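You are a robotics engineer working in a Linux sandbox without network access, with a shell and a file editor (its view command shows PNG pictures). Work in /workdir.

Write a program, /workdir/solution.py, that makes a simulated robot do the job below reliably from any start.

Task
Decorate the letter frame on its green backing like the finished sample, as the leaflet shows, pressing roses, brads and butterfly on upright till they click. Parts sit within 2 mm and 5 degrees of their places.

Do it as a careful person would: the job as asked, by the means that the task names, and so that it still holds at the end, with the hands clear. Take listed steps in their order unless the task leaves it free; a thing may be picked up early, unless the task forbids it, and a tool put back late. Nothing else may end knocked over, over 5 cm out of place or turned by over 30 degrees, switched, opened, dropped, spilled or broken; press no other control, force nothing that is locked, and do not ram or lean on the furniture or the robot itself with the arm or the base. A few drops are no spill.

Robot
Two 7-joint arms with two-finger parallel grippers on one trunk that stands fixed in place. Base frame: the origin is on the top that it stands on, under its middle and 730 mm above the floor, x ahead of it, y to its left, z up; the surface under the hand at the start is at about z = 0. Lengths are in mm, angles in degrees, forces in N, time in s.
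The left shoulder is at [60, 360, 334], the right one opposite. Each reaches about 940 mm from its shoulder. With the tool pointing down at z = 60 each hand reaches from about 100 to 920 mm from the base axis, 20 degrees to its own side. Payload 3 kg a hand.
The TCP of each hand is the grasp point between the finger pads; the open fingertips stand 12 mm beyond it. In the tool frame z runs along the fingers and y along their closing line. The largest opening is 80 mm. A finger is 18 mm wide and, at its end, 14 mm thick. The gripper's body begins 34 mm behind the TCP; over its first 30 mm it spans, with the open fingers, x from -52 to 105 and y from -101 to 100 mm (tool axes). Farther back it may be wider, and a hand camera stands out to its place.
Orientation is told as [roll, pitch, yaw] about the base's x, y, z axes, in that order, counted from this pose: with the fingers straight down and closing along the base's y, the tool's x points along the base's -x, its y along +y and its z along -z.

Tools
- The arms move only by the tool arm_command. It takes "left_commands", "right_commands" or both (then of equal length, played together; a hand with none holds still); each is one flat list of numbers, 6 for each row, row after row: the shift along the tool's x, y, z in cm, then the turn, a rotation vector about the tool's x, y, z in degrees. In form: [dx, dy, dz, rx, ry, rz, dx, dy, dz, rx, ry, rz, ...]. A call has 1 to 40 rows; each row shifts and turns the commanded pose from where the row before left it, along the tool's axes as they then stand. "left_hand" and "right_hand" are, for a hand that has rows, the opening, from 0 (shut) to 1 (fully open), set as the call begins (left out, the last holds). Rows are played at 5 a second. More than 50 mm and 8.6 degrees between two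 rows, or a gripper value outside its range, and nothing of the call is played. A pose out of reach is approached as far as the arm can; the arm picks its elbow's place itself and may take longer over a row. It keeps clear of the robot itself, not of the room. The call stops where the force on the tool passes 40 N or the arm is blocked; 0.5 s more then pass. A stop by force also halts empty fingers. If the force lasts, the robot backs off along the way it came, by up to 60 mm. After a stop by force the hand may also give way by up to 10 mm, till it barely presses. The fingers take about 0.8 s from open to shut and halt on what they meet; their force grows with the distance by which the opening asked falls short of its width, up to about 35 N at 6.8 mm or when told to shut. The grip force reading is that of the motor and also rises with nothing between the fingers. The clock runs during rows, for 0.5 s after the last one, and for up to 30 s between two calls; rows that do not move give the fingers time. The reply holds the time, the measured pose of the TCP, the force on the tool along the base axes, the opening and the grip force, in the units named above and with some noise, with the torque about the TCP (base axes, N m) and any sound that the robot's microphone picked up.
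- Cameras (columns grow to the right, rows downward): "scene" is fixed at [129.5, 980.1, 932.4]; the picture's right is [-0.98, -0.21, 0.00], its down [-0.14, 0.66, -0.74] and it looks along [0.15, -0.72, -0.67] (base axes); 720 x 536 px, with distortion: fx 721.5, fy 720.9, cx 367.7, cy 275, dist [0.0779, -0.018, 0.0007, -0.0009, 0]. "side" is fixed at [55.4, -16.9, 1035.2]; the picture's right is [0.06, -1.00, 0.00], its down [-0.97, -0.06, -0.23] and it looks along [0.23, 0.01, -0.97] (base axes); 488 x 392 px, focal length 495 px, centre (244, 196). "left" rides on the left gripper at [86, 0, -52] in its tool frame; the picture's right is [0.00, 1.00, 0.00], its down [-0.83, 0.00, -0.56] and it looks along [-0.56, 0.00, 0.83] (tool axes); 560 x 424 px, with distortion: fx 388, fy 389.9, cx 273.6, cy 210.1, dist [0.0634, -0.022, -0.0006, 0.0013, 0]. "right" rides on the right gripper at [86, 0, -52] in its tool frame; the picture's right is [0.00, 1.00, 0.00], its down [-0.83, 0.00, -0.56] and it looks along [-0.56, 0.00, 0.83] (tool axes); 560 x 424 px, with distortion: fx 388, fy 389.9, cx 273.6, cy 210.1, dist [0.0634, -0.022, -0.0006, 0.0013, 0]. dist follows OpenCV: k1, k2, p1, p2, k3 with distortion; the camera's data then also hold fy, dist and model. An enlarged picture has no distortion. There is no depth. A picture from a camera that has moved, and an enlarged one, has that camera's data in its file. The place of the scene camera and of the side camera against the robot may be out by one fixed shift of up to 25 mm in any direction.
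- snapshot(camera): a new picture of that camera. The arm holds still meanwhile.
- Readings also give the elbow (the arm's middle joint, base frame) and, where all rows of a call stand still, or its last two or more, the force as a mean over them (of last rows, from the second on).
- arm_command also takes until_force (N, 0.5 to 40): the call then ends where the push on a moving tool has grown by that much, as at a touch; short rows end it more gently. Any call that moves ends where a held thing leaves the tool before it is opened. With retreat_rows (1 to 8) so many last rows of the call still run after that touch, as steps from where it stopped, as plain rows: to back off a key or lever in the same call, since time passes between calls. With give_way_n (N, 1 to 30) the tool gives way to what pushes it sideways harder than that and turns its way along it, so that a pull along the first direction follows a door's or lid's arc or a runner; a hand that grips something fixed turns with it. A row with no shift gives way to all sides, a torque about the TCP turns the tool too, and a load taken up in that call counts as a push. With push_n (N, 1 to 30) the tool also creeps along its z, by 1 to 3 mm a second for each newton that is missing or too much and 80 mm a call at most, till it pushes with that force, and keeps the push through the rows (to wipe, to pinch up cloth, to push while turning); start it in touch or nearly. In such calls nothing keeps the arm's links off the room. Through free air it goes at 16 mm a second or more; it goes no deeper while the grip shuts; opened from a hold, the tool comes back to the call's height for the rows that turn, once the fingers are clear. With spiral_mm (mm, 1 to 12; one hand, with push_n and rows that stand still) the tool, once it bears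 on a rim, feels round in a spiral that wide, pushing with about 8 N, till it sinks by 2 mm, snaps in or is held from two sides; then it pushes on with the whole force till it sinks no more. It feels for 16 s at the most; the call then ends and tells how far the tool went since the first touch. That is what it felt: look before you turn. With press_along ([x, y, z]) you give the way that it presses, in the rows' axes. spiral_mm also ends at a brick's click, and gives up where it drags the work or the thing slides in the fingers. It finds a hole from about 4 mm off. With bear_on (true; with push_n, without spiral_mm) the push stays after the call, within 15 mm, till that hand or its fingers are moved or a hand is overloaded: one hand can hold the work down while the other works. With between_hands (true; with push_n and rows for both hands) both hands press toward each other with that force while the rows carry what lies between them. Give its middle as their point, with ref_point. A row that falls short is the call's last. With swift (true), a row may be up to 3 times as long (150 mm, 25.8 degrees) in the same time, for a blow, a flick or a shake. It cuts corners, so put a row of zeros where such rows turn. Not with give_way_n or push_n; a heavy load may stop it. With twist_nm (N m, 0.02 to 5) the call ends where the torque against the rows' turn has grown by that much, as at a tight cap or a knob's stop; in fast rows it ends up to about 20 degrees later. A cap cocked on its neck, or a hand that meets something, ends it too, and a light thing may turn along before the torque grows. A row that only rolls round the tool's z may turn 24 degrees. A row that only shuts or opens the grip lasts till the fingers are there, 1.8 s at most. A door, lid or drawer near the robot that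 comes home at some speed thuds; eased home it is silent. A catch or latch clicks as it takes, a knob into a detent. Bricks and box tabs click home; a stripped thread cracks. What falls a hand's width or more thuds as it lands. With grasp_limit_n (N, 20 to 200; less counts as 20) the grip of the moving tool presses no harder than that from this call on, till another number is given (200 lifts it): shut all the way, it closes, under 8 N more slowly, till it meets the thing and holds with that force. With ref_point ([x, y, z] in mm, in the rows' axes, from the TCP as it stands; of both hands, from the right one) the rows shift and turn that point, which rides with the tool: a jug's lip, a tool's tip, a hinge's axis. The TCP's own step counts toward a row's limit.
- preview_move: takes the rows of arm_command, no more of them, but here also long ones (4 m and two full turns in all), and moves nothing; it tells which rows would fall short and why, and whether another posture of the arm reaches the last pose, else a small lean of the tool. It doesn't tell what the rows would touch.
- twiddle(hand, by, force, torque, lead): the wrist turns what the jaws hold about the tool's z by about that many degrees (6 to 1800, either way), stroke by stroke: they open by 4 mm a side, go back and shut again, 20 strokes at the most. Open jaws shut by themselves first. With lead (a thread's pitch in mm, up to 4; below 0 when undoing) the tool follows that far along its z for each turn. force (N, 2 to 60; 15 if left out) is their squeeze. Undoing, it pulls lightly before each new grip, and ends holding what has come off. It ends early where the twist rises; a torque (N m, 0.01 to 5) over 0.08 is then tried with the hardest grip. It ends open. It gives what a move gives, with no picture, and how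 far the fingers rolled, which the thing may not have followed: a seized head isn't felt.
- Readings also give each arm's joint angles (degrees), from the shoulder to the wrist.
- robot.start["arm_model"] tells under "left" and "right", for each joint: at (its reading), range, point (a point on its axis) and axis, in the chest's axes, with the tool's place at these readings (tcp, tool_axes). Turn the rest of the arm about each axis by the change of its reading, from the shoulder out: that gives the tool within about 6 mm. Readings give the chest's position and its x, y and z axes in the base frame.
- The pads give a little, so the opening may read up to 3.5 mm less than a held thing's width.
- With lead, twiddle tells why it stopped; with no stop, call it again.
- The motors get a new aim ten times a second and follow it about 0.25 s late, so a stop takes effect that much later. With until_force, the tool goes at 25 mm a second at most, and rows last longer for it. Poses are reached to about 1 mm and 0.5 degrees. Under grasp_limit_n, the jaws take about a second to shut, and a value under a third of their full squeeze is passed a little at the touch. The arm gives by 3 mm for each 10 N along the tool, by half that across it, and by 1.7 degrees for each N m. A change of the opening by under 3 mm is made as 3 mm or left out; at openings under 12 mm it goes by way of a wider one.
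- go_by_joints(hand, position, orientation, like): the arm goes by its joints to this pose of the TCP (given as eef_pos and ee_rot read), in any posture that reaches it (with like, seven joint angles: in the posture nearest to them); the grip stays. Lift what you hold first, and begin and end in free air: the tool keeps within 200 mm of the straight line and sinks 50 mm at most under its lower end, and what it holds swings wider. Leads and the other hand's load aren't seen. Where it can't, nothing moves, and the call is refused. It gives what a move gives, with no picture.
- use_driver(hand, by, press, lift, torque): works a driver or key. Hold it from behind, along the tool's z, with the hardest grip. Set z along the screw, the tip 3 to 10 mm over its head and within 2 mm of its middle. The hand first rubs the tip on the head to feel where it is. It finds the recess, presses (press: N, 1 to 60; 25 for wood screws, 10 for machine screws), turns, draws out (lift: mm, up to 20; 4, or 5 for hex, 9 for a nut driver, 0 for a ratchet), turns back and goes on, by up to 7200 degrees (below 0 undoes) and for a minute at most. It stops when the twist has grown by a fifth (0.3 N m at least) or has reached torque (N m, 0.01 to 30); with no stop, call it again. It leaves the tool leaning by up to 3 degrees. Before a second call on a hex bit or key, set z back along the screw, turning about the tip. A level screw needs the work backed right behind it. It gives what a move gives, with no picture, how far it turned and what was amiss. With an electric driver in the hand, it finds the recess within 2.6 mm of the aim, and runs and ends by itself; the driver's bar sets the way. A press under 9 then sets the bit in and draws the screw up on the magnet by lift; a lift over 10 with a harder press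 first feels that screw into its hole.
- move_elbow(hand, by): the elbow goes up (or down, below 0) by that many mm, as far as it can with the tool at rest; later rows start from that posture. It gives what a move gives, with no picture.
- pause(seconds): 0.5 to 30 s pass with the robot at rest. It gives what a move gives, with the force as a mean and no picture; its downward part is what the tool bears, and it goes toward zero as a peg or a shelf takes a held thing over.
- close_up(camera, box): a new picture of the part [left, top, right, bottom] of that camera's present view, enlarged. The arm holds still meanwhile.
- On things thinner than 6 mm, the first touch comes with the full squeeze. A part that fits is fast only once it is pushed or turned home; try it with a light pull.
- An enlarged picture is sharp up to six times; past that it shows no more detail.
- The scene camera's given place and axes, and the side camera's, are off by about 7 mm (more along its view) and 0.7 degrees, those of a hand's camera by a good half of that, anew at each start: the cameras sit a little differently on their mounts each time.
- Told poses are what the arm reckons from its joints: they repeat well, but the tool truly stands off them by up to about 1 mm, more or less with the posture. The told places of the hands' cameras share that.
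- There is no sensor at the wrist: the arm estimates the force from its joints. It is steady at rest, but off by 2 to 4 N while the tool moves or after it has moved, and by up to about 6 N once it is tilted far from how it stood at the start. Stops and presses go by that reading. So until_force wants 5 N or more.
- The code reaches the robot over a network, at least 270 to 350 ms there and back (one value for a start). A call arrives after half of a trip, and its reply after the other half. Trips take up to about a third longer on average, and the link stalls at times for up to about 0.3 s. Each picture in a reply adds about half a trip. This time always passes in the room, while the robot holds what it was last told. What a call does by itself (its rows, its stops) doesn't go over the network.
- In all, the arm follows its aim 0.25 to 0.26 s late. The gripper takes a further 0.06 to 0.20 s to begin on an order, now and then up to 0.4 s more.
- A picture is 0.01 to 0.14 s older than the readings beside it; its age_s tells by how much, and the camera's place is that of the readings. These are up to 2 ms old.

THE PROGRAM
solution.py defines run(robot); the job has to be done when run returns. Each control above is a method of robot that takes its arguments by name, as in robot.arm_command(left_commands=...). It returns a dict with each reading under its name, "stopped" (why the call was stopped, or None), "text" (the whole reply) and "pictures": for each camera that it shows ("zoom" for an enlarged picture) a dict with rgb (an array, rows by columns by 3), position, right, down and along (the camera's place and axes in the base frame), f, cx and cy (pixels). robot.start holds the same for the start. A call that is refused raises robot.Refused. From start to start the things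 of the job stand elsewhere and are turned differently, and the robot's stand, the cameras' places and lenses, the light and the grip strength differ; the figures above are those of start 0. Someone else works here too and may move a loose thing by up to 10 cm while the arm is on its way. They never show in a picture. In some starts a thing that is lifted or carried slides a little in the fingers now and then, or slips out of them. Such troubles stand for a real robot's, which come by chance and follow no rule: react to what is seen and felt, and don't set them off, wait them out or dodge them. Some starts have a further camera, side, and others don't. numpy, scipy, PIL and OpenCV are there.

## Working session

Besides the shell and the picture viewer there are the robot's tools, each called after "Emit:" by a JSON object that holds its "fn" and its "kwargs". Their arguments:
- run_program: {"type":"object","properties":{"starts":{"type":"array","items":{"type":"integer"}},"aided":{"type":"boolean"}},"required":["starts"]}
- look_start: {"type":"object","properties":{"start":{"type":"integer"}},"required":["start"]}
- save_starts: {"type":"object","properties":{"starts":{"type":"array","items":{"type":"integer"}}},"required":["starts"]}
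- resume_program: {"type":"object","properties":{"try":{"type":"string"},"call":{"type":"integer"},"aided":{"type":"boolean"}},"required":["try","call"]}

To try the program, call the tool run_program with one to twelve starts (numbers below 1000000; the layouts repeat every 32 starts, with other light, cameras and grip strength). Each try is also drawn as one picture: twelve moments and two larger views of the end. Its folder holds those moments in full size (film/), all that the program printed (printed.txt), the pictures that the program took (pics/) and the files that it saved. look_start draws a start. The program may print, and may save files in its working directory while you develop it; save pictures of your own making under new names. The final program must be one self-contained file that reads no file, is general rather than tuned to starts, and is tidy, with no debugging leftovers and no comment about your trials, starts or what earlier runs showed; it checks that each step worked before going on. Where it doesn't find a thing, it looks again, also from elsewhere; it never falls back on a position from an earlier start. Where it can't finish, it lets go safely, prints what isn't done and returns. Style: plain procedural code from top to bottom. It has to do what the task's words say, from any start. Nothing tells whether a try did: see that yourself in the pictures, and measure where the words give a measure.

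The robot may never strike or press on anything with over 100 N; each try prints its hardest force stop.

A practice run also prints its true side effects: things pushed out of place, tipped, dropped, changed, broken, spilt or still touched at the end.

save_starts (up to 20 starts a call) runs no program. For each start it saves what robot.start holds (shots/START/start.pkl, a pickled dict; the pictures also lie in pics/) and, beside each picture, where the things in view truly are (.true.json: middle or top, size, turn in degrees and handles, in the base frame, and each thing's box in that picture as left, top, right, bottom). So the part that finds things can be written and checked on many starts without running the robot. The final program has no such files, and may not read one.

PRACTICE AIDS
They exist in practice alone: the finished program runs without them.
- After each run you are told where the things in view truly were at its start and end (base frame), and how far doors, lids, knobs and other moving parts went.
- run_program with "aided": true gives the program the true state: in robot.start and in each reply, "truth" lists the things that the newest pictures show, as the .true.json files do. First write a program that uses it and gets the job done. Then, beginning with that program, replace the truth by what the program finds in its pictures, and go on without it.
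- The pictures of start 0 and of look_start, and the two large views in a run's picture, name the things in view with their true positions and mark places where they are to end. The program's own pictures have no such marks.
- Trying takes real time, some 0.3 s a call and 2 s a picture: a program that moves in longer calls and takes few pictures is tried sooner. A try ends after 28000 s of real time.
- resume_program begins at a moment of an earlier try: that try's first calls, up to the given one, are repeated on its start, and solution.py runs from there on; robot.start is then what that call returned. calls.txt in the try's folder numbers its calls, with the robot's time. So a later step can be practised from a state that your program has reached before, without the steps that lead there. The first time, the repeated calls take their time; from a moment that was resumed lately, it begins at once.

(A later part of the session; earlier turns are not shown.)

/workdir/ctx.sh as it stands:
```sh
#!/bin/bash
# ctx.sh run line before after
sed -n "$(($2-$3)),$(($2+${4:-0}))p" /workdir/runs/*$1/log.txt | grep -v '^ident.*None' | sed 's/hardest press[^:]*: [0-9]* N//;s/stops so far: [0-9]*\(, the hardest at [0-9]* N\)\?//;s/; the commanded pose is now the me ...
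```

```bash
cd /workdir && W=260 ./ctx.sh 033_start129 322 36 6
```

```text
 [255] t487.0 arm l [431.6,-206.5,49.5] [0,-0.1,-89.7] F[-2.3,4,17] o0.0/12.8 
 [256] t488.7 arm l [431.3,-206.1,48.4] [0.1,-0.2,-89.8] F[-2.3,3.4,20.7] o0.0/12.2 heard: snap 
 [257] t490.4 arm l [431.3,-206.1,48.6] [-0.1,0,-89.8] F[-0.2,-1.4,3.9] o0.0/12.6 
 [258] t492.7 arm l [430.9,-206.2,98.5] [-0.1,0.1,-89.7] F[0.8,-0.6,-0.3] o0.0/12.8 
 [259] t494.6 arm l [430.8,-206.3,98.4] [-0.1,0.1,-89.7] F[0.8,-0.7,-0.3] o49.6/0.1 
 [261] t496.8 arm l [430.3,-221.2,144.4] [-0.2,0.1,-89.7] F[-0.4,-1,-0.2] o49.6/0.1 
measure [93, 94] butterfly [431.4,-205.3,23.1] yaw -90.1 tilt 1.2 s0.78 moved [0.57,-0.25,-0.08] [0.1,-0.5,-0.2]
inspect butterfly [431.3,-205.3,22.9] yaw -90.1 tilt 1.0 s0.77 [0.7,1.4,0.4] clicked
SEAT butterfly [0,81,8] t 496.8 real 984 cpu 95 call 262 OK [0,0,0] yaw -0.4 tilt 0.0 [0,0,0.4] s0.77 
plan collar left [250,-410.7,24.7] yaw 168 lean 0 w 48.9 cost 6.9 direct
 [263] t500.2 go_ l [308.8,-348.5,154.2] [0.3,0.3,-146.7] F[-0.6,-2,0.9] o49.6/0.0 [45,56,40,71,-36,65,-60] 
REFUSED go_by_joints it found no way there; nothing moved 
 [265] t503.8 arm l [244.1,-401.8,157.3] [0.1,0.3,175.6] F[0.3,-1.4,0] o49.6/0.1 left hand out of reach, approached as far as the arm can: row 7 (row 7: the arm would meet the other arm; short by 4.0 mm and 3.0 degrees) 
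DRIFT left [45,56,40,71,-36,65,-60] [57,67,44,51,-41,75,-101] [46,81,79,52,-77,87,-87] gaps [39,105]
Setback: the arm was stopped on its way
 [266] t505.6 arm l [244.5,-401.8,157.5] [0.1,0.4,175.7] F[0.9,-1.3,-0.1] o57.6/0.1 
plan collar left [247.6,-414.8,24.7] yaw 132 lean 0 w 48.9 cost 8.0 direct
 [267] t508.0 go_ l [261.7,-371.4,143.2] [-3.1,-4.8,149.8] F[0.2,-0.5,-0.2] o57.6/0.0 [46,72,60,56,-54,83,-118] 
REFUSED go_by_joints it found no way there; nothing moved 
 [269] t509.9 arm l [244.8,-392,148] [-1,-2.4,138.6] F[0.5,-0.9,0] o57.6/0.1 left hand out of reach, approached as far as the arm can: row 3 (row 3: the arm would meet the other arm; short by 5.0 mm and 2.0 degrees) 
DRIFT left [46,72,60,56,-54,83,-118] [50,73,61,52,-58,80,-133] [49,72,60,53,-56,81,-128] gaps [71,78]
Setback: the arm was stopped on its way
 [270] t511.6 arm l [245.1,-392,148.2] [-1,-2.4,138.7] F[0.5,-0.8,-0.1] o65.6/0.2 
plan collar left [251.9,-412.9,24.7] yaw 96 lean 0 w 48.9 cost 11.8 direct
REFUSED go_by_joints it found no way there; nothing moved 
 [272] t515.7 arm l [250.6,-398.3,155.1] [-0.1,0.1,96.1] F[0.1,-1,0.1] o65.6/0.0 
 [273] t516.8 arm l [250.5,-398.2,155] [-0.1,0.1,96.1] F[0.2,-1.1,0.1] o65.6/0.0 
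 [274] t518.9 arm l [250.5,-398.2,154.9] [-0.1,0.1,96.1] F[0.2,-1,0.1] o79.6/0.0 
ident 95 1 [249,-413,6] collar [248.3,-410.9,6.3] yaw 4.7 tilt 0.9 m167 s0.95 o0.01
plan collar left [248.9,-408.7,20.3] yaw 168 lean 0 w 48.9 cost 17.5 direct
REFUSED go_by_joints it found no way there; nothing moved 
 [277] t523.4 arm l [238.3,-399.9,152.4] [0.4,-0.2,95.1] F[0.9,-1.2,0.1] o79.6/0.1 the left forearm leant on something, up to 17 N stopped in row 2 (right hand): the arm was blocked (upper arm on the other arm) STOP
Setback: the arm was stopped on its way
plan collar right [252.8,-409.6,22.8] yaw -11 lean 52 w 48.9 cost 19.2 STAGE
 [278] t526.9 go_ l [443,-173.5,305.8] [-23.9,13.6,171.6] F[0.7,-1.9,-0.1] o79.6/0.0 [28,35,45,82,-46,91,-107] the left forearm leant on something, up to 4 N 
 [279] t529.5 go_ l [490.6,225.4,445.5] [2,31.2,-73.5] F[-0.1,-0.6,0.3] o79.6/0.0 [9,-8,18,111,-21,97,-47] 
 [280] t531.7 go_ l [340.7,359.8,607.9] [0.1,-0.1,0] F[1.1,-2.6,0.2] o79.6/0.1 [0,-42,0,115,-0,107,0] 
 [281] t534.2 go_ r [318,-424.4,127.6] [1.3,52.4,-10.8] F[2,-1.4,-1.1] o16.8/0.0 [-5,10,-8,144,0,78,-2] 
 [282] t535.3 arm r [318.1,-424.5,127.8] [1.3,52.3,-10.8] F[1.9,-1.2,-0.8] o16.8/0.1 
 [283] t537.8 arm r [318.1,-424.5,127.7] [1.3,52.3,-10.8] F[1.8,-1.1,-0.8] o79.6/0.1 
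ident 96 1 [248,-411,6] collar [249.3,-410.9,6.3] yaw 4.8 tilt 1.0 m163 s0.93 o0.02
plan collar right [254.1,-409.3,23] yaw -12 lean 53 w 48.9 cost 10.2 STAGE
 [285] t540.9 arm r [273.8,-413.1,63.2] [0.1,53.3,-11.8] F[0,-1.4,-0.2] o57.6/0.0 
--
```

```bash
cd /workdir && wc -l src/* && ls
```

```text
    13 src/00_head.py
   189 src/10_arm.py
   239 src/20_motion.py
    92 src/30_pictures.py
   125 src/35_edges.py
    59 src/40_tables.py
    93 src/42_shapes.py
    53 src/44_kinds.py
    75 src/45_fitting.py
   177 src/50_spotting.py
   246 src/55_search.py
   275 src/60_planning.py
   227 src/70_handling.py
   127 src/80_seating.py
   142 src/90_run.py
  2132 total
G.pkl
an1.py
an2.py
an3.py
an4.pkl
an4.py
ba.py
ba2.py
build.py
cals.pkl
clicks.py
clicks2.py
coll.py
ctx.sh
data.py
dev_head.py
e1.py
e2.py
e3.py
ed.py
exp1.py
exp_room.py
grips.py
inst.py
junk.py
kin.py
lg.sh
mkresume.py
mktab.py
mock.py
mod1.py
mod2.py
mod3.py
montage.py
offs.py
pics
ref.pkl
rj.py
rows.pkl
run1.py
run2.py
run3.py
run4.py
run5.py
run6.py
run7.py
run8.py
runs
shots
sol_dev020.py
sol_dev030.py
solution.py
src
src_ctx10
src_ctx11
src_ctx6
src_ctx8
src_ctx9
src_old3
src_old4
stages.py
start0
sv.py
t1.py
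t10.py
t11.py
t12.py
t13.py
t14.py
t15.py
t16.py
t17.py
t18.py
t19.py
t2.py
t3.py
t4.py
t5.py
t6.py
t7.py
t8.py
t9.py
t_cal.py
tables.json
tables0.py
tr1.py
tr2.py
truth.py
v
vw.py
xlib.py
yb.json
```

```bash
cd /workdir && cat src/00_head* src/10_arm* src/20_motion*
```

```text
"""Decorates the letter frame: finds the parts with the hand cameras and sets them on their pegs in the leaflet's order."""
import re
from itertools import product
from types import SimpleNamespace

import cv2
import numpy as np
from numpy.linalg import norm
from scipy.interpolate import CubicSpline
from scipy.optimize import least_squares
from scipy.spatial.transform import Rotation


# ---------------------------------------------------------------- geometry

UP = np.array([0.0, 0.0, 1.0])
DOWN = np.diag([-1.0, 1.0, -1.0])


def turn(axis, degrees):
    """Rotation matrices about x, y or z (axis 0, 1, 2) for one angle or many."""
    a = np.radians(degrees)
    i, j = (axis + 1) % 3, (axis + 2) % 3
    R = np.zeros(np.shape(a) + (3, 3))
    R[..., axis, axis] = 1
    R[..., i, i] = R[..., j, j] = np.cos(a)
    R[..., j, i] = np.sin(a)
    R[..., i, j] = -np.sin(a)
    return R


def twist(vector):
    """Rotation matrix of a rotation vector in degrees."""
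    return Rotation.from_rotvec(vector, degrees=True).as_matrix()


def twist_of(R):
    return Rotation.from_matrix(R).as_rotvec(degrees=True)


def tool_axes(yaw, lean=0.0, roll=0.0):
    """Tool pointing down; a positive lean tips it about its closing line, raising the camera."""
    return turn(2, yaw) @ turn(1, lean) @ turn(0, roll) @ DOWN


def wrap(degrees, period=360.0):
    return (degrees + period / 2) % period - period / 2


def unit(v):
    return v / np.maximum(norm(v, axis=-1, keepdims=True), 1e-9)


def heading(v):
    return np.degrees(np.arctan2(v[1], v[0]))


def within(points, width, height, u=0.0, v=0.0):
    return (abs(points[..., 0] - u) < width / 2) & (abs(points[..., 1] - v) < height / 2)


def tilt_of(R):
    return np.degrees(np.arctan2(norm(R[:2, 2]), R[2, 2]))


# ---------------------------------------------------------------- the arms' model

HANDS = ("left", "right")
OTHER = {"left": "right", "right": "left"}
MIRROR = {"left": -1.0, "right": 1.0}
SHOULDER = {"left": np.array([60.0, 360.0, 334.0]), "right": np.array([60.0, -360.0, 334.0])}
LINKS = [(0, 0, 0), (0, 0, -90), (0, 316, 90), (82.5, 0, 90), (-82.5, 384, -90), (0, 0, 90), (88, 0, 90)]
JOINT_LOW = np.array([-164.0, -99, -164, 6, -125, -12, -209])
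JOINT_HIGH = np.array([164.0, 99, 164, 169, 125, 179, 119])
REST = np.array([0.0, -42, 0, 115, 0, 107, 0])
LEVERS = np.array([300.0, 300, 300, 1, 1, 1])

# Balls that cover an arm: link, centre in that link's axes, radius. Link 7 is the tool.
ARM_BALLS = np.array(
    [(1, 0, 0, z, 62) for z in (-65, 0, 65)]
    + [(2, 0, 0, z, 60) for z in (-230, -170, -110)] + [(2, 35, 35, -55, 58)]
    + [(3, 0, 0, z, 60) for z in (-52, 0, 52)] + [(3, -45, 45, 30, 58)]
    + [(4, 0, 0, -285, 60), (4, 0, 15, -225, 58), (4, 0, 60, -165, 40), (4, 0, 80, -115, 32),
       (4, 0, 80, -65, 38), (4, 0, 65, 0, 54), (4, 0, 0, 0, 54)]
    + [(6, 0, 0, z, 47) for z in (-35, 5, 45, 70)] + [(6, 38, 38, 80, 26), (6, 50, 50, 80, 22)], float)
TOOL_BALLS = np.array(
    [(7, 0, y, z, 25) for y in (-80, -48, -16, 16, 48, 80) for z in (-58, -98)]
    + [(7, -36, 0, -58, 21), (7, 55, 0, -74, 12), (7, 87, 0, -54, 20)], float)
NO_LOAD = np.zeros((0, 5))
FINGERTIP = 12.0


def link_frames(hand, joints):
    """Origins and axes of the seven links and the tool for each row of joint readings."""
    s = MIRROR[hand]
    q = np.atleast_2d(joints) * [s, 1, s, -1, s, -1, s] + [0, 0, 0, 0, 0, 180, 45 * s]
    p, R = np.tile(SHOULDER[hand], (len(q), 1)), np.tile(np.eye(3), (len(q), 1, 1))
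    origins, axes = [], []
    for i, (a, d, alpha) in enumerate(LINKS):
        p = p + R[:, :, 0] * a
        R = R @ turn(0, alpha) @ turn(2, q[:, i])
        p = p + R[:, :, 2] * d
        origins.append(p)
        axes.append(R)
    origins.append(p + R[:, :, 2] * 207)
    axes.append(R @ turn(2, 180 - 45 * s))
    return np.stack(origins, 1), np.stack(axes, 1)


def postures(hand, p, R, step=6.0):
    """All joint readings that put the tool at this pose, the last joint taken in steps."""
    s = MIRROR[hand]
    q7 = np.arange(-162, 163, step)
    R6 = R @ turn(2, 45 * s - 180 - q7) @ turn(0, -90)
    v = SHOULDER[hand] - (p - 207 * R[:, 2] - 88 * R6[:, :, 0])
    upper, fore = np.hypot(316, 82.5), np.hypot(384, 82.5)
    bend = (upper ** 2 + fore ** 2 - (v * v).sum(1)) / (2 * upper * fore)
    q4 = np.arccos(np.clip(bend, -1, 1)) - np.arctan(82.5 / 316) - np.arctan(82.5 / 384) - np.pi
    across = np.sign(82.5 - 82.5 * np.cos(q4) - 316 * np.sin(q4))
    v6 = np.einsum("nij,ni->nj", R6, v)
    along = (82.5 * np.sin(q4) - 316 * np.cos(q4) - 384) / np.hypot(v6[:, 0], v6[:, 1])
    ok = (abs(bend) < 1) & (abs(along) < 1)
    q4, q7, R6, v, v6, across, along = (a[ok] for a in (np.degrees(q4), q7, R6, v, v6, across, along))
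    found = []
    for wrist in (1, -1):
        q6 = np.degrees(np.arctan2(v6[:, 0], v6[:, 1]) + wrist * np.arccos(along))
        R5 = R6 @ turn(2, -q6) @ turn(0, -90)
        v5 = np.einsum("nij,ni->jn", R5, v)
        q5 = -np.degrees(np.arctan2(v5[1] * across, v5[0] * across))
        R3 = R5 @ turn(2, -q5) @ turn(0, 90) @ turn(2, -q4) @ turn(0, -90)
        for e in (1, -1):
            q1 = np.degrees(np.arctan2(e * R3[:, 1, 2], e * R3[:, 0, 2]))
            q2 = e * np.degrees(np.arccos(np.clip(R3[:, 2, 2], -1, 1)))
            q3 = np.degrees(np.arctan2(e * R3[:, 2, 1], -e * R3[:, 2, 0]))
            found.append(np.c_[s * q1, q2, s * q3, -q4, s * q5, wrap(180 - q6), s * q7 - 45])
    J = np.concatenate(found)
    return J[((J > JOINT_LOW + 1) & (J < JOINT_HIGH - 1)).all(1)]


def ball_centres(hand, joints, balls):
    origins, axes = link_frames(hand, joints)
    link = balls[:, 0].astype(int)
    return origins[:, link] + np.einsum("nkij,kj->nki", axes[:, link], balls[:, 1:4])


def box_distance(c, low, high):
    return norm(np.maximum(np.maximum(np.subtract(low, c), c - high), 0), axis=-1)


def room_distance(job, c):
    """Distance of points from the walls, the cupboard, the leaflet and sample, the pole and the fixed cameras."""
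    x, y, z = c[..., 0], c[..., 1], c[..., 2]
    middle = job.backing.p[1]
    display = np.maximum.reduce([(520 + 0.5 * z - x) / 1.118, z - 272, y - middle - 370])
    rise = np.maximum(z - 120, 0)
    pole = np.hypot(x + 0.09 * rise, y) - 22 - 0.2 * rise
    foot = np.minimum(box_distance(c, (-125, -30, 85), (72, 30, 122)), np.maximum(np.hypot(x, y) - 47, z - 90))
    chair = np.maximum(x + 170, z - 260)
    cameras = [norm(c - place, axis=-1) - 60 for place in job.fixed_cameras]
    cupboard = np.hypot(np.maximum(495 - x, 0), np.maximum(825 - z, 0))
    bracket = np.maximum(0.63 * (750 - x) + 0.776 * (715 - z), 560 - x)
    return np.minimum.reduce([745 - x, y - middle + 625, display, pole, foot, chair, cupboard, bracket] + cameras)


def column_distance(hand, c):
    """Distance of points from the space round an arm's foot and column that the controller keeps free."""
    r = np.hypot(c[..., 0] - 60, c[..., 1] - 0.99 * SHOULDER[hand][1])
    drums = [np.stack([r - radius, c[..., 2] - top]) for radius, top in ((102, 95), (91, 146), (70, 300))]
    return np.min([np.minimum(d.max(0), 0) + norm(np.maximum(d, 0), axis=0) for d in drums], 0)


def clearance(job, hand, joints, floor=0.0, other=REST, opening=80.0):
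    """Free space round an arm and its load in each posture: to the room, the other arm, itself and a level floor."""
    balls = np.r_[ARM_BALLS, TOOL_BALLS, [(7, 0, side * (opening / 2 + 6), 0, 13) for side in (-1, 0, 1)], job.load[hand]]
    link, radius = balls[:, 0], balls[:, 4]
    c = ball_centres(hand, joints, balls)
    fixed = np.minimum.reduce([room_distance(job, c), column_distance(OTHER[hand], c), c[..., 2] - floor])
    fixed[:, link >= 4] = np.minimum(fixed[:, link >= 4], column_distance(hand, c[:, link >= 4]))
    gaps = [(fixed - radius).min(1)]
    far = np.r_[ARM_BALLS, TOOL_BALLS]
    wrist, inner = (link >= 6) | (link == 4) & (balls[:, 3] > -100), link <= 2
    for a, ra, b, rb in [(c[:, wrist], radius[wrist], c[:, inner], radius[inner]),
                         (c, radius + 30, ball_centres(OTHER[hand], other, far), far[:, 4])]:
        squared = (a * a).sum(2)[:, :, None] + (b * b).sum(2)[:, None] - 2 * a @ b.transpose(0, 2, 1)
        gaps.append((np.sqrt(np.maximum(squared, 0)) - ra[:, None] - rb).min((1, 2)))
    return np.minimum.reduce(gaps)


def jacobians(hand, joints):
    """How the tool shifts and turns for each radian of each joint's reading."""
    s = MIRROR[hand]
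    origins, axes = link_frames(hand, joints)
    spins = axes[:, :7, :, 2] * np.array([s, 1, s, -1, s, -1, s])[:, None]
    return np.concatenate([np.cross(spins, origins[:, 7:] - origins[:, :7]), spins], 2).transpose(0, 2, 1)


def strain(hand, joints):
    """How awkward each posture is: near a joint's end, near a singularity, or with the elbow swung out."""
    weakest = np.linalg.svd(jacobians(hand, joints) / LEVERS[:, None], compute_uv=False)[:, -1]
    room = np.minimum(joints - JOINT_LOW, JOINT_HIGH - joints) / [15, 12, 15, 9, 15, 12, 20]
    return (np.maximum(1 - room, 0) ** 2 @ [10, 10, 10, 4, 10, 10, 10] + 6 * np.maximum(1 - weakest / 0.2, 0) ** 2
            + (joints[:, 2] / 110) ** 2 + (joints[:, 4] / 160) ** 2 + (joints[:, 0] / 130) ** 2)
# ---------------------------------------------------------------- moving

CRUISE_FLOOR = 44.0
TOUCH = 8.0
STILL = [0.0] * 6
MOST_ROWS = 40


class Setback(Exception):
    """A step did not come off; the caller looks again and tries anew."""


def pose(job, hand):
    """The tool's measured place and axes."""
    turned = Rotation.from_euler("xyz", job.now[hand + "_ee_rot"], degrees=True).as_matrix()
    return job.now[hand + "_eef_pos"] + job.bias[hand], turned @ DOWN


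def joints_now(job, hand):
    return np.array(job.now[hand + "_joint angles"], float)


def opening_now(job, hand):
    return job.now[hand + "_opening"]


def forget(job, part):
    job.loose = [other for other in job.loose if other is not part]


def lose(job, part, where):
    """Notes that a part is no longer where it was, and where to look for it first."""
    forget(job, part)
    job.lost_at = np.r_[where[:2], 0]


def give_up_load(job):
    """Notes that the held part has left the fingers."""
    part, job.held, job.load[job.hand] = job.held, None, NO_LOAD
    lose(job, part, pose(job, job.hand)[0])
    raise Setback(f"the {part.kind} has slipped out of the fingers")


def loss_reported(job):
    return "left the tool" in str(job.now["stopped"])


def load_is_gone(job):
    """Whether the held part has left the fingers. A soft one is held too lightly to feel, so the camera decides."""
    part, opening = job.held, opening_now(job, job.hand)
    if KINDS[part.kind].soft:
        if loss_reported(job):
            sense_hold(job, firm_hold(part), part.share)
        return loss_reported(job) and part.share < 0.3
    return loss_reported(job) or opening < 4 or opening < part.grip - 0.5 and job.now[job.hand + "_finger_force"] < 1


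def command(job, hand, control, arguments):
    """Runs a control of the robot, listens for a part clicking on or popping off, and notices if the held part has gone."""
    try:
        job.now = control(**arguments)
    except job.robot.Refused as refusal:
        raise Setback(f"the arm refused a move: {refusal}") from None
    stopped = job.now["stopped"]
    for sound in re.findall("snap|click|pop", " ".join(re.findall("heard.*", job.now["text"]))):
        job.clicked = sound != "pop"
    if stopped or "out of reach" in job.now["text"] or norm(pose(job, hand)[0] - job.aim[hand][0]) > 20:
        job.aim[hand] = pose(job, hand)
    if job.held and hand == job.hand and load_is_gone(job):
        give_up_load(job)
    return stopped


def play(job, hand, rows, opening=None, **options):
    """One arm_command for one hand; gives the reason if it was stopped."""
    options[hand + "_commands"] = [float(v) for row in rows for v in row]
    if opening is not None:
        options[hand + "_hand"] = float(np.clip(opening / 80, 0, 1))
    return command(job, hand, job.robot.arm_command, options)


def postures_along(job, hand, legs):
    """The postures in which the controller will follow straight legs; it turns the joints as little as it can."""
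    way, (p0, R0) = [joints_now(job, hand)], pose(job, hand)
    for p, R, _ in legs:
        change = np.r_[p - p0, np.radians(twist_of(R @ R0.T))] / LEVERS
        count = int(norm(change) / 0.03) + 1
        for _ in range(count):
            step = np.linalg.lstsq(jacobians(hand, way[-1])[0] / LEVERS[:, None], change / count, rcond=0.005)[0]
            way.append(way[-1] + np.degrees(step))
        p0, R0 = p, R
    return np.array(way)


def arm_stays_clear(job, hand, legs):
    """Whether the arm's links keep off the room and the table while the tool follows straight legs."""
    c = ball_centres(hand, postures_along(job, hand, legs), ARM_BALLS)
    gaps = (np.minimum(room_distance(job, c), c[..., 2] + 10) - ARM_BALLS[:, 4]).min(1)
    return gaps.min() > min(5, gaps[0] - 2)


def slide(job, hand, legs, rest=0, **options):
    """Moves the tool along straight legs, each given by the place and axes at its end and a speed."""
    if not arm_stays_clear(job, hand, legs):
        raise Setback("the arm would brush against the room")
    rows = []
    for p, R, speed in legs:
        p0, R0 = job.aim[hand]
        spin = twist_of(R0.T @ R)
        count = int(np.ceil(max(norm(p - p0) / (0.2 * speed), norm(spin) / 8, 1)))
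        rows += [np.r_[(R0 @ twist(spin * i / count)).T @ (p - p0) / count / 10, spin / count] for i in range(count)]
        job.aim[hand] = (p, R)
    rows += [STILL] * rest
    while len(rows) > MOST_ROWS:
        aim, first, rows = job.aim[hand], rows[:MOST_ROWS], rows[MOST_ROWS:]
        if play(job, hand, first, **options):
            return job.now["stopped"]
        job.aim[hand] = aim
    return play(job, hand, rows, **options)


def move(job, hand, p, R, **options):
    """A straight move through free air that has to arrive."""
    if slide(job, hand, [(p, R, 150)], 1, **options) and loss_reported(job):
        slide(job, hand, [(p, R, 150)], 1, **options)
    if job.now["stopped"] or norm(pose(job, hand)[0] - p) > 4:
        raise Setback("the arm did not get to its place")


def descend(job, hand, legs, near, **options):
    """Goes down along legs till the tool touches something; tells whether it did.

    The force reading jumps at times, so a stop that is not near the end counts only if it comes twice at one place.
    """
    last = np.inf
    for _ in range(5):
        if not slide(job, hand, legs, until_force=TOUCH, **options):
            return False
        z = pose(job, hand)[0][2]
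        if last - z < 1 or z - legs[-1][0][2] < near:
            break
        last, legs = z, [leg for leg in legs if leg[0][2] < z]
    return True


def between(a, b, step=4.0):
    return np.linspace(a, b, int(abs(b - a).max() / step) + 2)


def way_is_free(job, hand, a, b, needed):
    return clearance(job, hand, between(a, b), CRUISE_FLOOR - needed, joints_now(job, OTHER[hand])).min() >= needed


def find_way(job, hand, start, goal):
    """Postures to pass through from start to goal, all clear of the room and the robot."""
    other = joints_now(job, OTHER[hand])
    most = clearance(job, hand, np.array([start, goal]), 0, other).min()
    for needed in (min(20, most - 2), min(8, most - 5)):
        if way_is_free(job, hand, start, goal, needed):
            return [goal]
        share = job.random.uniform(0, 1, (600, 1))
        vias = start + share * (goal - start) + job.random.normal(0, 1, (600, 7)) * job.random.uniform(3, 35, (600, 1))
        vias += job.random.uniform(0, 1, (600, 1)) ** 2 * (REST - vias) * [1, 1, 1, 1, 0, 1, 0]
        vias = np.clip(vias, JOINT_LOW + 8, JOINT_HIGH - 8)
        vias = vias[clearance(job, hand, vias, CRUISE_FLOOR, other) > 25]
        vias = vias[np.argsort(norm(vias - start, axis=1) + norm(vias - goal, axis=1))][:120]
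        outward, inward = [], []
        for via in vias:
            leaves, arrives = way_is_free(job, hand, start, via, needed), way_is_free(job, hand, via, goal, needed)
            if leaves and arrives:
                return [via, goal]
            if leaves or arrives:
                (outward if leaves else inward).append(via)
        for a in outward[:6]:
            for b in inward[:6]:
                if way_is_free(job, hand, a, b, needed):
                    return [a, b, goal]
    raise Setback("there is no free way for the arm")


def reach_by_joints(job, hand, p, R, posture):
    """Sends the arm by its joints to a pose; tells whether the controller took the order."""
    angles, before = Rotation.from_matrix(R @ DOWN).as_euler("xyz", degrees=True), job.now
    try:
        command(job, hand, job.robot.go_by_joints, {
            "hand": hand, "position": (p - job.bias[hand]).tolist(), "orientation": angles.tolist(), "like": posture.tolist()})
    except Setback:
        if job.now is not before:
            raise
        return False
    job.aim[hand] = pose(job, hand) if job.now["stopped"] else (p, R)
    return True


def swing(job, hand, goal, target=None):
    """Takes the arm to a posture, in legs short enough to keep to the checked way.

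    Where the controller will not go by the joints, the tool follows the same way by rows.
    """
    stops = [joints_now(job, hand)]
    for corner in find_way(job, hand, stops[0], goal):
        stops += list(between(stops[-1], corner, 75.0)[1:])
    for before, stop in zip(stops, stops[1:]):
        origins, axes = link_frames(hand, between(before, stop, 10.0)[1:])
        legs = [(p, R, 180) for p, R in zip(origins[:, 7], axes[:, 7])]
        if target and stop is stops[-1]:
            legs[-1] = (*target, 180)
        p, R, _ = legs[-1]
        if not reach_by_joints(job, hand, p, R, stop):
            slide(job, hand, legs, 1)
        elif loss_reported(job):
            reach_by_joints(job, hand, p, R, stop)
        if job.now["stopped"] or norm(pose(job, hand)[0] - p) > 8:
            raise Setback("the arm was stopped on its way")


def park(job, hand):
    if abs(joints_now(job, hand) - REST).max() > 5:
        swing(job, hand, REST)


def best_posture(job, hand, p, R, near, floor=0.0, pull=1.0, opening=80.0):
    """The easiest posture for a tool pose, with a liking for those near a given one; and its cost."""
    J = postures(hand, p, R)
    if not len(J):
        return None, np.inf
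    free = clearance(job, hand, J, floor, opening=opening)
    cost = strain(hand, J) + 6 * np.maximum(1 - free / 25, 0) ** 2 + 8 * np.maximum(3 - free, 0)
    elbow_room = room_distance(job, link_frames(hand, J)[0][:, 3]) - 60
    cost += pull * (norm(J - near, axis=1) / 150) ** 2 + 20 * np.maximum(1 - elbow_room / 90, 0) ** 2
    return J[np.argmin(cost)], cost.min()


def go_to(job, hand, p, R, posture):
    """Takes the tool through free air to a pose, after getting the other arm out of the way."""
    park(job, OTHER[hand])
    job.hand = hand
    swing(job, hand, posture, (p, R))
    play(job, hand, [STILL])
```

```bash
cd /workdir && cat src/55_search* 
```

```text
# ---------------------------------------------------------------- looking round

SMALL_KINDS = [kind for kind in KINDS if kind != "frame"]
OVERVIEW = [(34, 0, 430), (20, 14, 400), (45, -11, 400)]
NEARER = [(34, 0, 300), (45, -11, 300), (15, 19, 300)]
PIXELS = np.stack(np.meshgrid(np.arange(560), np.arange(420)), -1)


def backing_axes(job, points):
    return (points - job.backing.p) @ job.backing.R


def level_at(job, points, margin=0.0):
    """The height of the table, the mat, the backing in its jig or the frame under each point."""
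    q, m = backing_axes(job, points), 2 * margin
    level = np.where(within(q, 196 + m, 236 + m), 14.0, 6.0 * within(q, 720 + m, 320 + m, 0, -20))
    if job.seats[0].part:
        level[within(q, 164 + m, 204 + m) & ~within(q, 76 - m, 112 - m, 0, 4)] = 22.0
    return level


def grounded(job, point):
    return np.r_[point[:2], level_at(job, point[None])]


def seated_parts(job):
    return [seat.part for seat in job.seats if seat.part]


def find_backing(job):
    """Finds the backing roughly, from above."""
    views = []
    for hand, y, yaw in (("left", -30, 0), ("right", -150, 30), ("left", 150, -30)):
        try:
            stand_to_see(job, [hand], np.array([320.0, y, 0]), OVERVIEW, [yaw, yaw - 30, yaw + 30])
            views.append(photograph(job, hand))
            job.backing.p, job.backing.R = spot_backing(views)
            return
        except Setback as trouble:
            print(f"Looking for the backing again: {trouble}")
    raise Setback("the backing was not found")


def calibrate_hand(job, hand):
    """Looks at the backing from five sides to learn the camera's mounting and colour cast, and the arm's offset."""
    views = []
    for yaws, stance in (([-90, -75, -105], (30, 0, 300)), ([-60, -75, -90, -45], (0, 40, 200)), ([0, 15, -15], (0, 34, 200)),
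                         ([60, 75, 90, 45], (0, 40, 200)), ([90, 75, 60], (30, 0, 220))):
        try:
            stand_to_see(job, [hand], job.backing.p, [stance], np.add(yaws, 35 * MIRROR[hand]))
            views.append(photograph(job, hand))
        except Setback as trouble:
            print(f"One view of the backing is left out: {trouble}")
    fits = [calibrate(views, job.backing.p, job.backing.R @ turn(2, flip)) for flip in (0, 180) if len(views) > 2]
    fix, (p, R), agreement = max(fits, key=lambda fit: fit[2], default=(None, (None, None), 0))
    if agreement < 0.5:
        raise Setback(f"the {hand} camera could not be calibrated")
    orange = shape_of([], at_heights(rectangle(76, 112, 0, 4), 0))
    for view in views:
        correct(view, fix)
    job.cast[hand] += np.median([tint_under(view, outline_of(view, orange, p, R)) for view in views], 0) - ORANGE_TINT
    job.fix[hand], job.backing.R = fix, R
    if not job.calibrated:
        job.backing.p = np.r_[p[:2], 14.0]
    job.bias[hand] += job.backing.p - p
    job.aim[hand] = (job.aim[hand][0] + job.backing.p - p, job.aim[hand][1])
    job.calibrated.append(hand)


def open_table(job, view):
    """A mask of where a picture shows the table, short of the display and the robot's feet."""
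    places = on_level(view, PIXELS, 8)
    free = (view.hidden == 0) & (room_distance(job, places) > 2) & (places[..., 0] > -40) & in_picture(view, PIXELS, 10)
    for z in (8, 70):
        for hand in HANDS:
            free &= column_distance(hand, on_level(view, PIXELS, z)) > -8 - z / 3
    return free


def busy_spots(view):
    """For each pixel, how much the picture round it changes in every direction, as it does at a small part."""
    tones = cv2.GaussianBlur(np.log(cv2.medianBlur(view.rgb, 5).astype(np.float32) + 20), (0, 0), 1.4)
    gx, gy = (cv2.Sobel(tones, -1, dx, 1 - dx, scale=1 / 8) for dx in (1, 0))
    size = (gx * gx + gy * gy).sum(2) + 0.025 ** 2
    xx, xy, yy = (cv2.GaussianBlur((a * b).sum(2) / size, (0, 0), 5) for a, b in ((gx, gx), (gx, gy), (gy, gy)))
    return (xx + yy) / 2 - np.hypot((xx - yy) / 2, xy)


def middle_of(part):
    return part.p + part.R @ SHAPES[part.kind].middle


def covers(part, point):
    q = (point - part.p) @ part.R
    if part.kind == "frame":
        return within(q, 170, 210) and not within(q, 66, 102, 0, 4)
    return norm((point - middle_of(part))[:2]) < 0.6 * SHAPES[part.kind].radius + 3


def footprint(part, centre):
    """A plan of a part in cells of a millimetre, round a point."""
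    shape = SHAPES[part.kind]
    return paint(np.zeros((300, 300), np.uint8), shape, (shape.cloud @ part.R.T + part.p - centre)[:, :2] + 150)


def exclude_each_other(a, b):
    """Whether two guesses claim the same spot. Two clear ones of different kinds may lie side by side."""
    if a.kind == b.kind == "frame":
        return True
    if not covers(a, middle_of(b)) and not covers(b, middle_of(a)):
        return False
    first, second = footprint(a, a.p), footprint(b, a.p)
    return a.kind == b.kind or min(a.share, b.share) < 0.55 or (first & second).sum() > 0.2 * min(first.sum(), second.sum())


def note_part(job, part):
    """Adds a part to the loose ones, unless a likelier one is known in the same place."""
    if any(norm(middle_of(other) - middle_of(part)) < 7 for other in seated_parts(job)[1:]):
        return
    rivals = [other for other in job.loose if exclude_each_other(part, other)]
    if all(other.merit < part.merit for other in rivals):
        for rival in rivals:
            forget(job, rival)
        job.loose.append(part)


def on_work(job, points):
    return within(backing_axes(job, points), 212, 252)


def in_the_open(job, point):
    """Whether a part can lie here, short of the display and the robot's feet."""
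    return room_distance(job, point) > 6 and min(column_distance(hand, point) for hand in HANDS) > (-12 if point[0] > 100 else 15)


def loose_of(job, kind):
    return [part for part in job.loose if part.kind == kind]


def shortage(job, kind):
    """How many more parts of a kind are needed than are known."""
    return sum(seat.kind == kind and not seat.part for seat in job.seats) - len(loose_of(job, kind))


def survey(job, hand, wanted):
    """Finds the loose parts in a hand camera's present view, enlarging every spot that is not yet explained.

    If one kind is wanted, the work is searched too, and the search ends with the first part of that kind.
    """
    view = photograph(job, hand)
    known = len(loose_of(job, wanted))
    frame = None if job.seats[0].part else spot_frame(view)
    if frame and within(backing_axes(job, frame.p), 1000, 560):
        note_part(job, frame)
    places = on_level(view, PIXELS, 12)
    spots = busy_spots(view) * open_table(job, view)
    spots *= spots > 0.24
    if wanted:
        spots *= (without(view, seated_parts(job)[1:], 3).hidden == 0) / (1 + norm(places - job.lost_at, axis=2) / 150)
    else:
        spots *= ~on_work(job, places)
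    for _ in range(30):
        spots[without(view, job.loose, 9).hidden > 0] = 0
        if spots.max() == 0 or len(loose_of(job, wanted)) > known:
            return
        peak = np.array(np.unravel_index(spots.argmax(), spots.shape)[::-1])
        point = grounded(job, on_level(view, peak, 12))
        point = grounded(job, on_level(view, peak, point[2] + 6))
        kinds = [wanted] if wanted in SMALL_KINDS and on_work(job, point) else SMALL_KINDS
        part = identify(without(photograph(job, hand, point, 130), job.loose), kinds, point, 12)
        if part and in_the_open(job, middle_of(part)) and (part.share > 0.52 or not on_work(job, point)):
            note_part(job, part)
        cv2.circle(spots, peak.tolist(), 3 if part and not covers(part, point) else 12, 0, -1)


def look_over(job, hands, point, stances, yaws, wanted=None):
    try:
        survey(job, stand_to_see(job, hands, point, stances, yaws)[0], wanted)
    except Setback as trouble:
        print(f"One look over the table is left out: {trouble}")


def sweep(job, hand):
    """Looks over a hand's half of the table."""
    for side in (345, 115):
        point = np.array([300.0, job.backing.p[1] - MIRROR[hand] * side, 0])
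        look_over(job, [hand], point, OVERVIEW, MIRROR[hand] * np.array([90, 75, 105, -90]))


def loose_part(job, kind):
    """The loose part of a kind to take next.

    While too few are known it looks where one was just lost, then at the parts that may have been mistaken, and then all over.
    """
    def look(point, stances):
        look_over(job, job.calibrated, point, stances, job.random.integers(0, 360, 8), kind)

    if job.lost_at is not None:
        for stances in (OVERVIEW, NEARER):
            if shortage(job, kind) > 0:
                look(job.lost_at, stances)
    doubtful = sorted((part for part in job.loose if shortage(job, part.kind) < 0), key=merit_of)
    for part in doubtful[:6]:
        if shortage(job, kind) > 0:
            lose(job, part, part.p)
            look(job.lost_at, NEARER)
    places = [np.array([x, job.backing.p[1] + y, 0]) for x in (170, 420) for y in (-450, -220, 0, 220, 450)]
    for place in sorted(places, key=lambda place: place[0] if job.lost_at is None else norm(place - job.lost_at)):
        if shortage(job, kind) > 0:
            job.lost_at = place
            look(place, NEARER)
    job.lost_at = None
    return max(loose_of(job, kind), key=lambda part: (on_work(job, part.p), part.merit), default=None)


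def carry_work(job, base, p, R):
    """Gives the backing or the frame a new pose, and takes the rest of the work along."""
    origin, turned = base.p, turn(2, heading(R[:, 0]) - heading(base.R[:, 0]))
    for part in [job.backing] + seated_parts(job):
        part.p, part.R = p + turned @ (part.p - origin), turned @ part.R


def fit_board(job, board, views, reach):
    """The pose of the backing or the frame in these pictures, past whatever sits on it; and the share of its edges seen."""
    views = [without(view, [part for part in seated_parts(job) if part is not board]) for view in views]
    p, R = np.r_[board.p[:2], 14.0], turn(2, heading(board.R[:, 0]))
    return refine(views, SHAPES[board.kind], p, R, [0.3, 0.3, 10, 50, 50, 0.3], (reach, reach, 1.5, 1, 1, 0.6, 0.4, 0.4))


def locate_work(job, views, reach):
    """Measures the work anew, as the arm now stands; tells whether it shows where it should."""
    base = job.seats[0].part or job.backing
    p, R, share = fit_board(job, base, views, reach)
    if share > 0.35:
        carry_work(job, base, p, R)
    return share > 0.35


def find_work(job):
    """Finds the work anew from above, in case it has been shifted."""
    hand = stand_to_see(job, job.calibrated, job.backing.p, OVERVIEW)[0]
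    view = photograph(job, hand)
    frame = spot_frame(without(view, job.loose)) if job.seats[0].part else None
    if frame:
        carry_work(job, job.seats[0].part, np.r_[frame.p[:2], 14.0], turn(2, heading(frame.R[:, 0])))
    locate_work(job, [view], 4)
```

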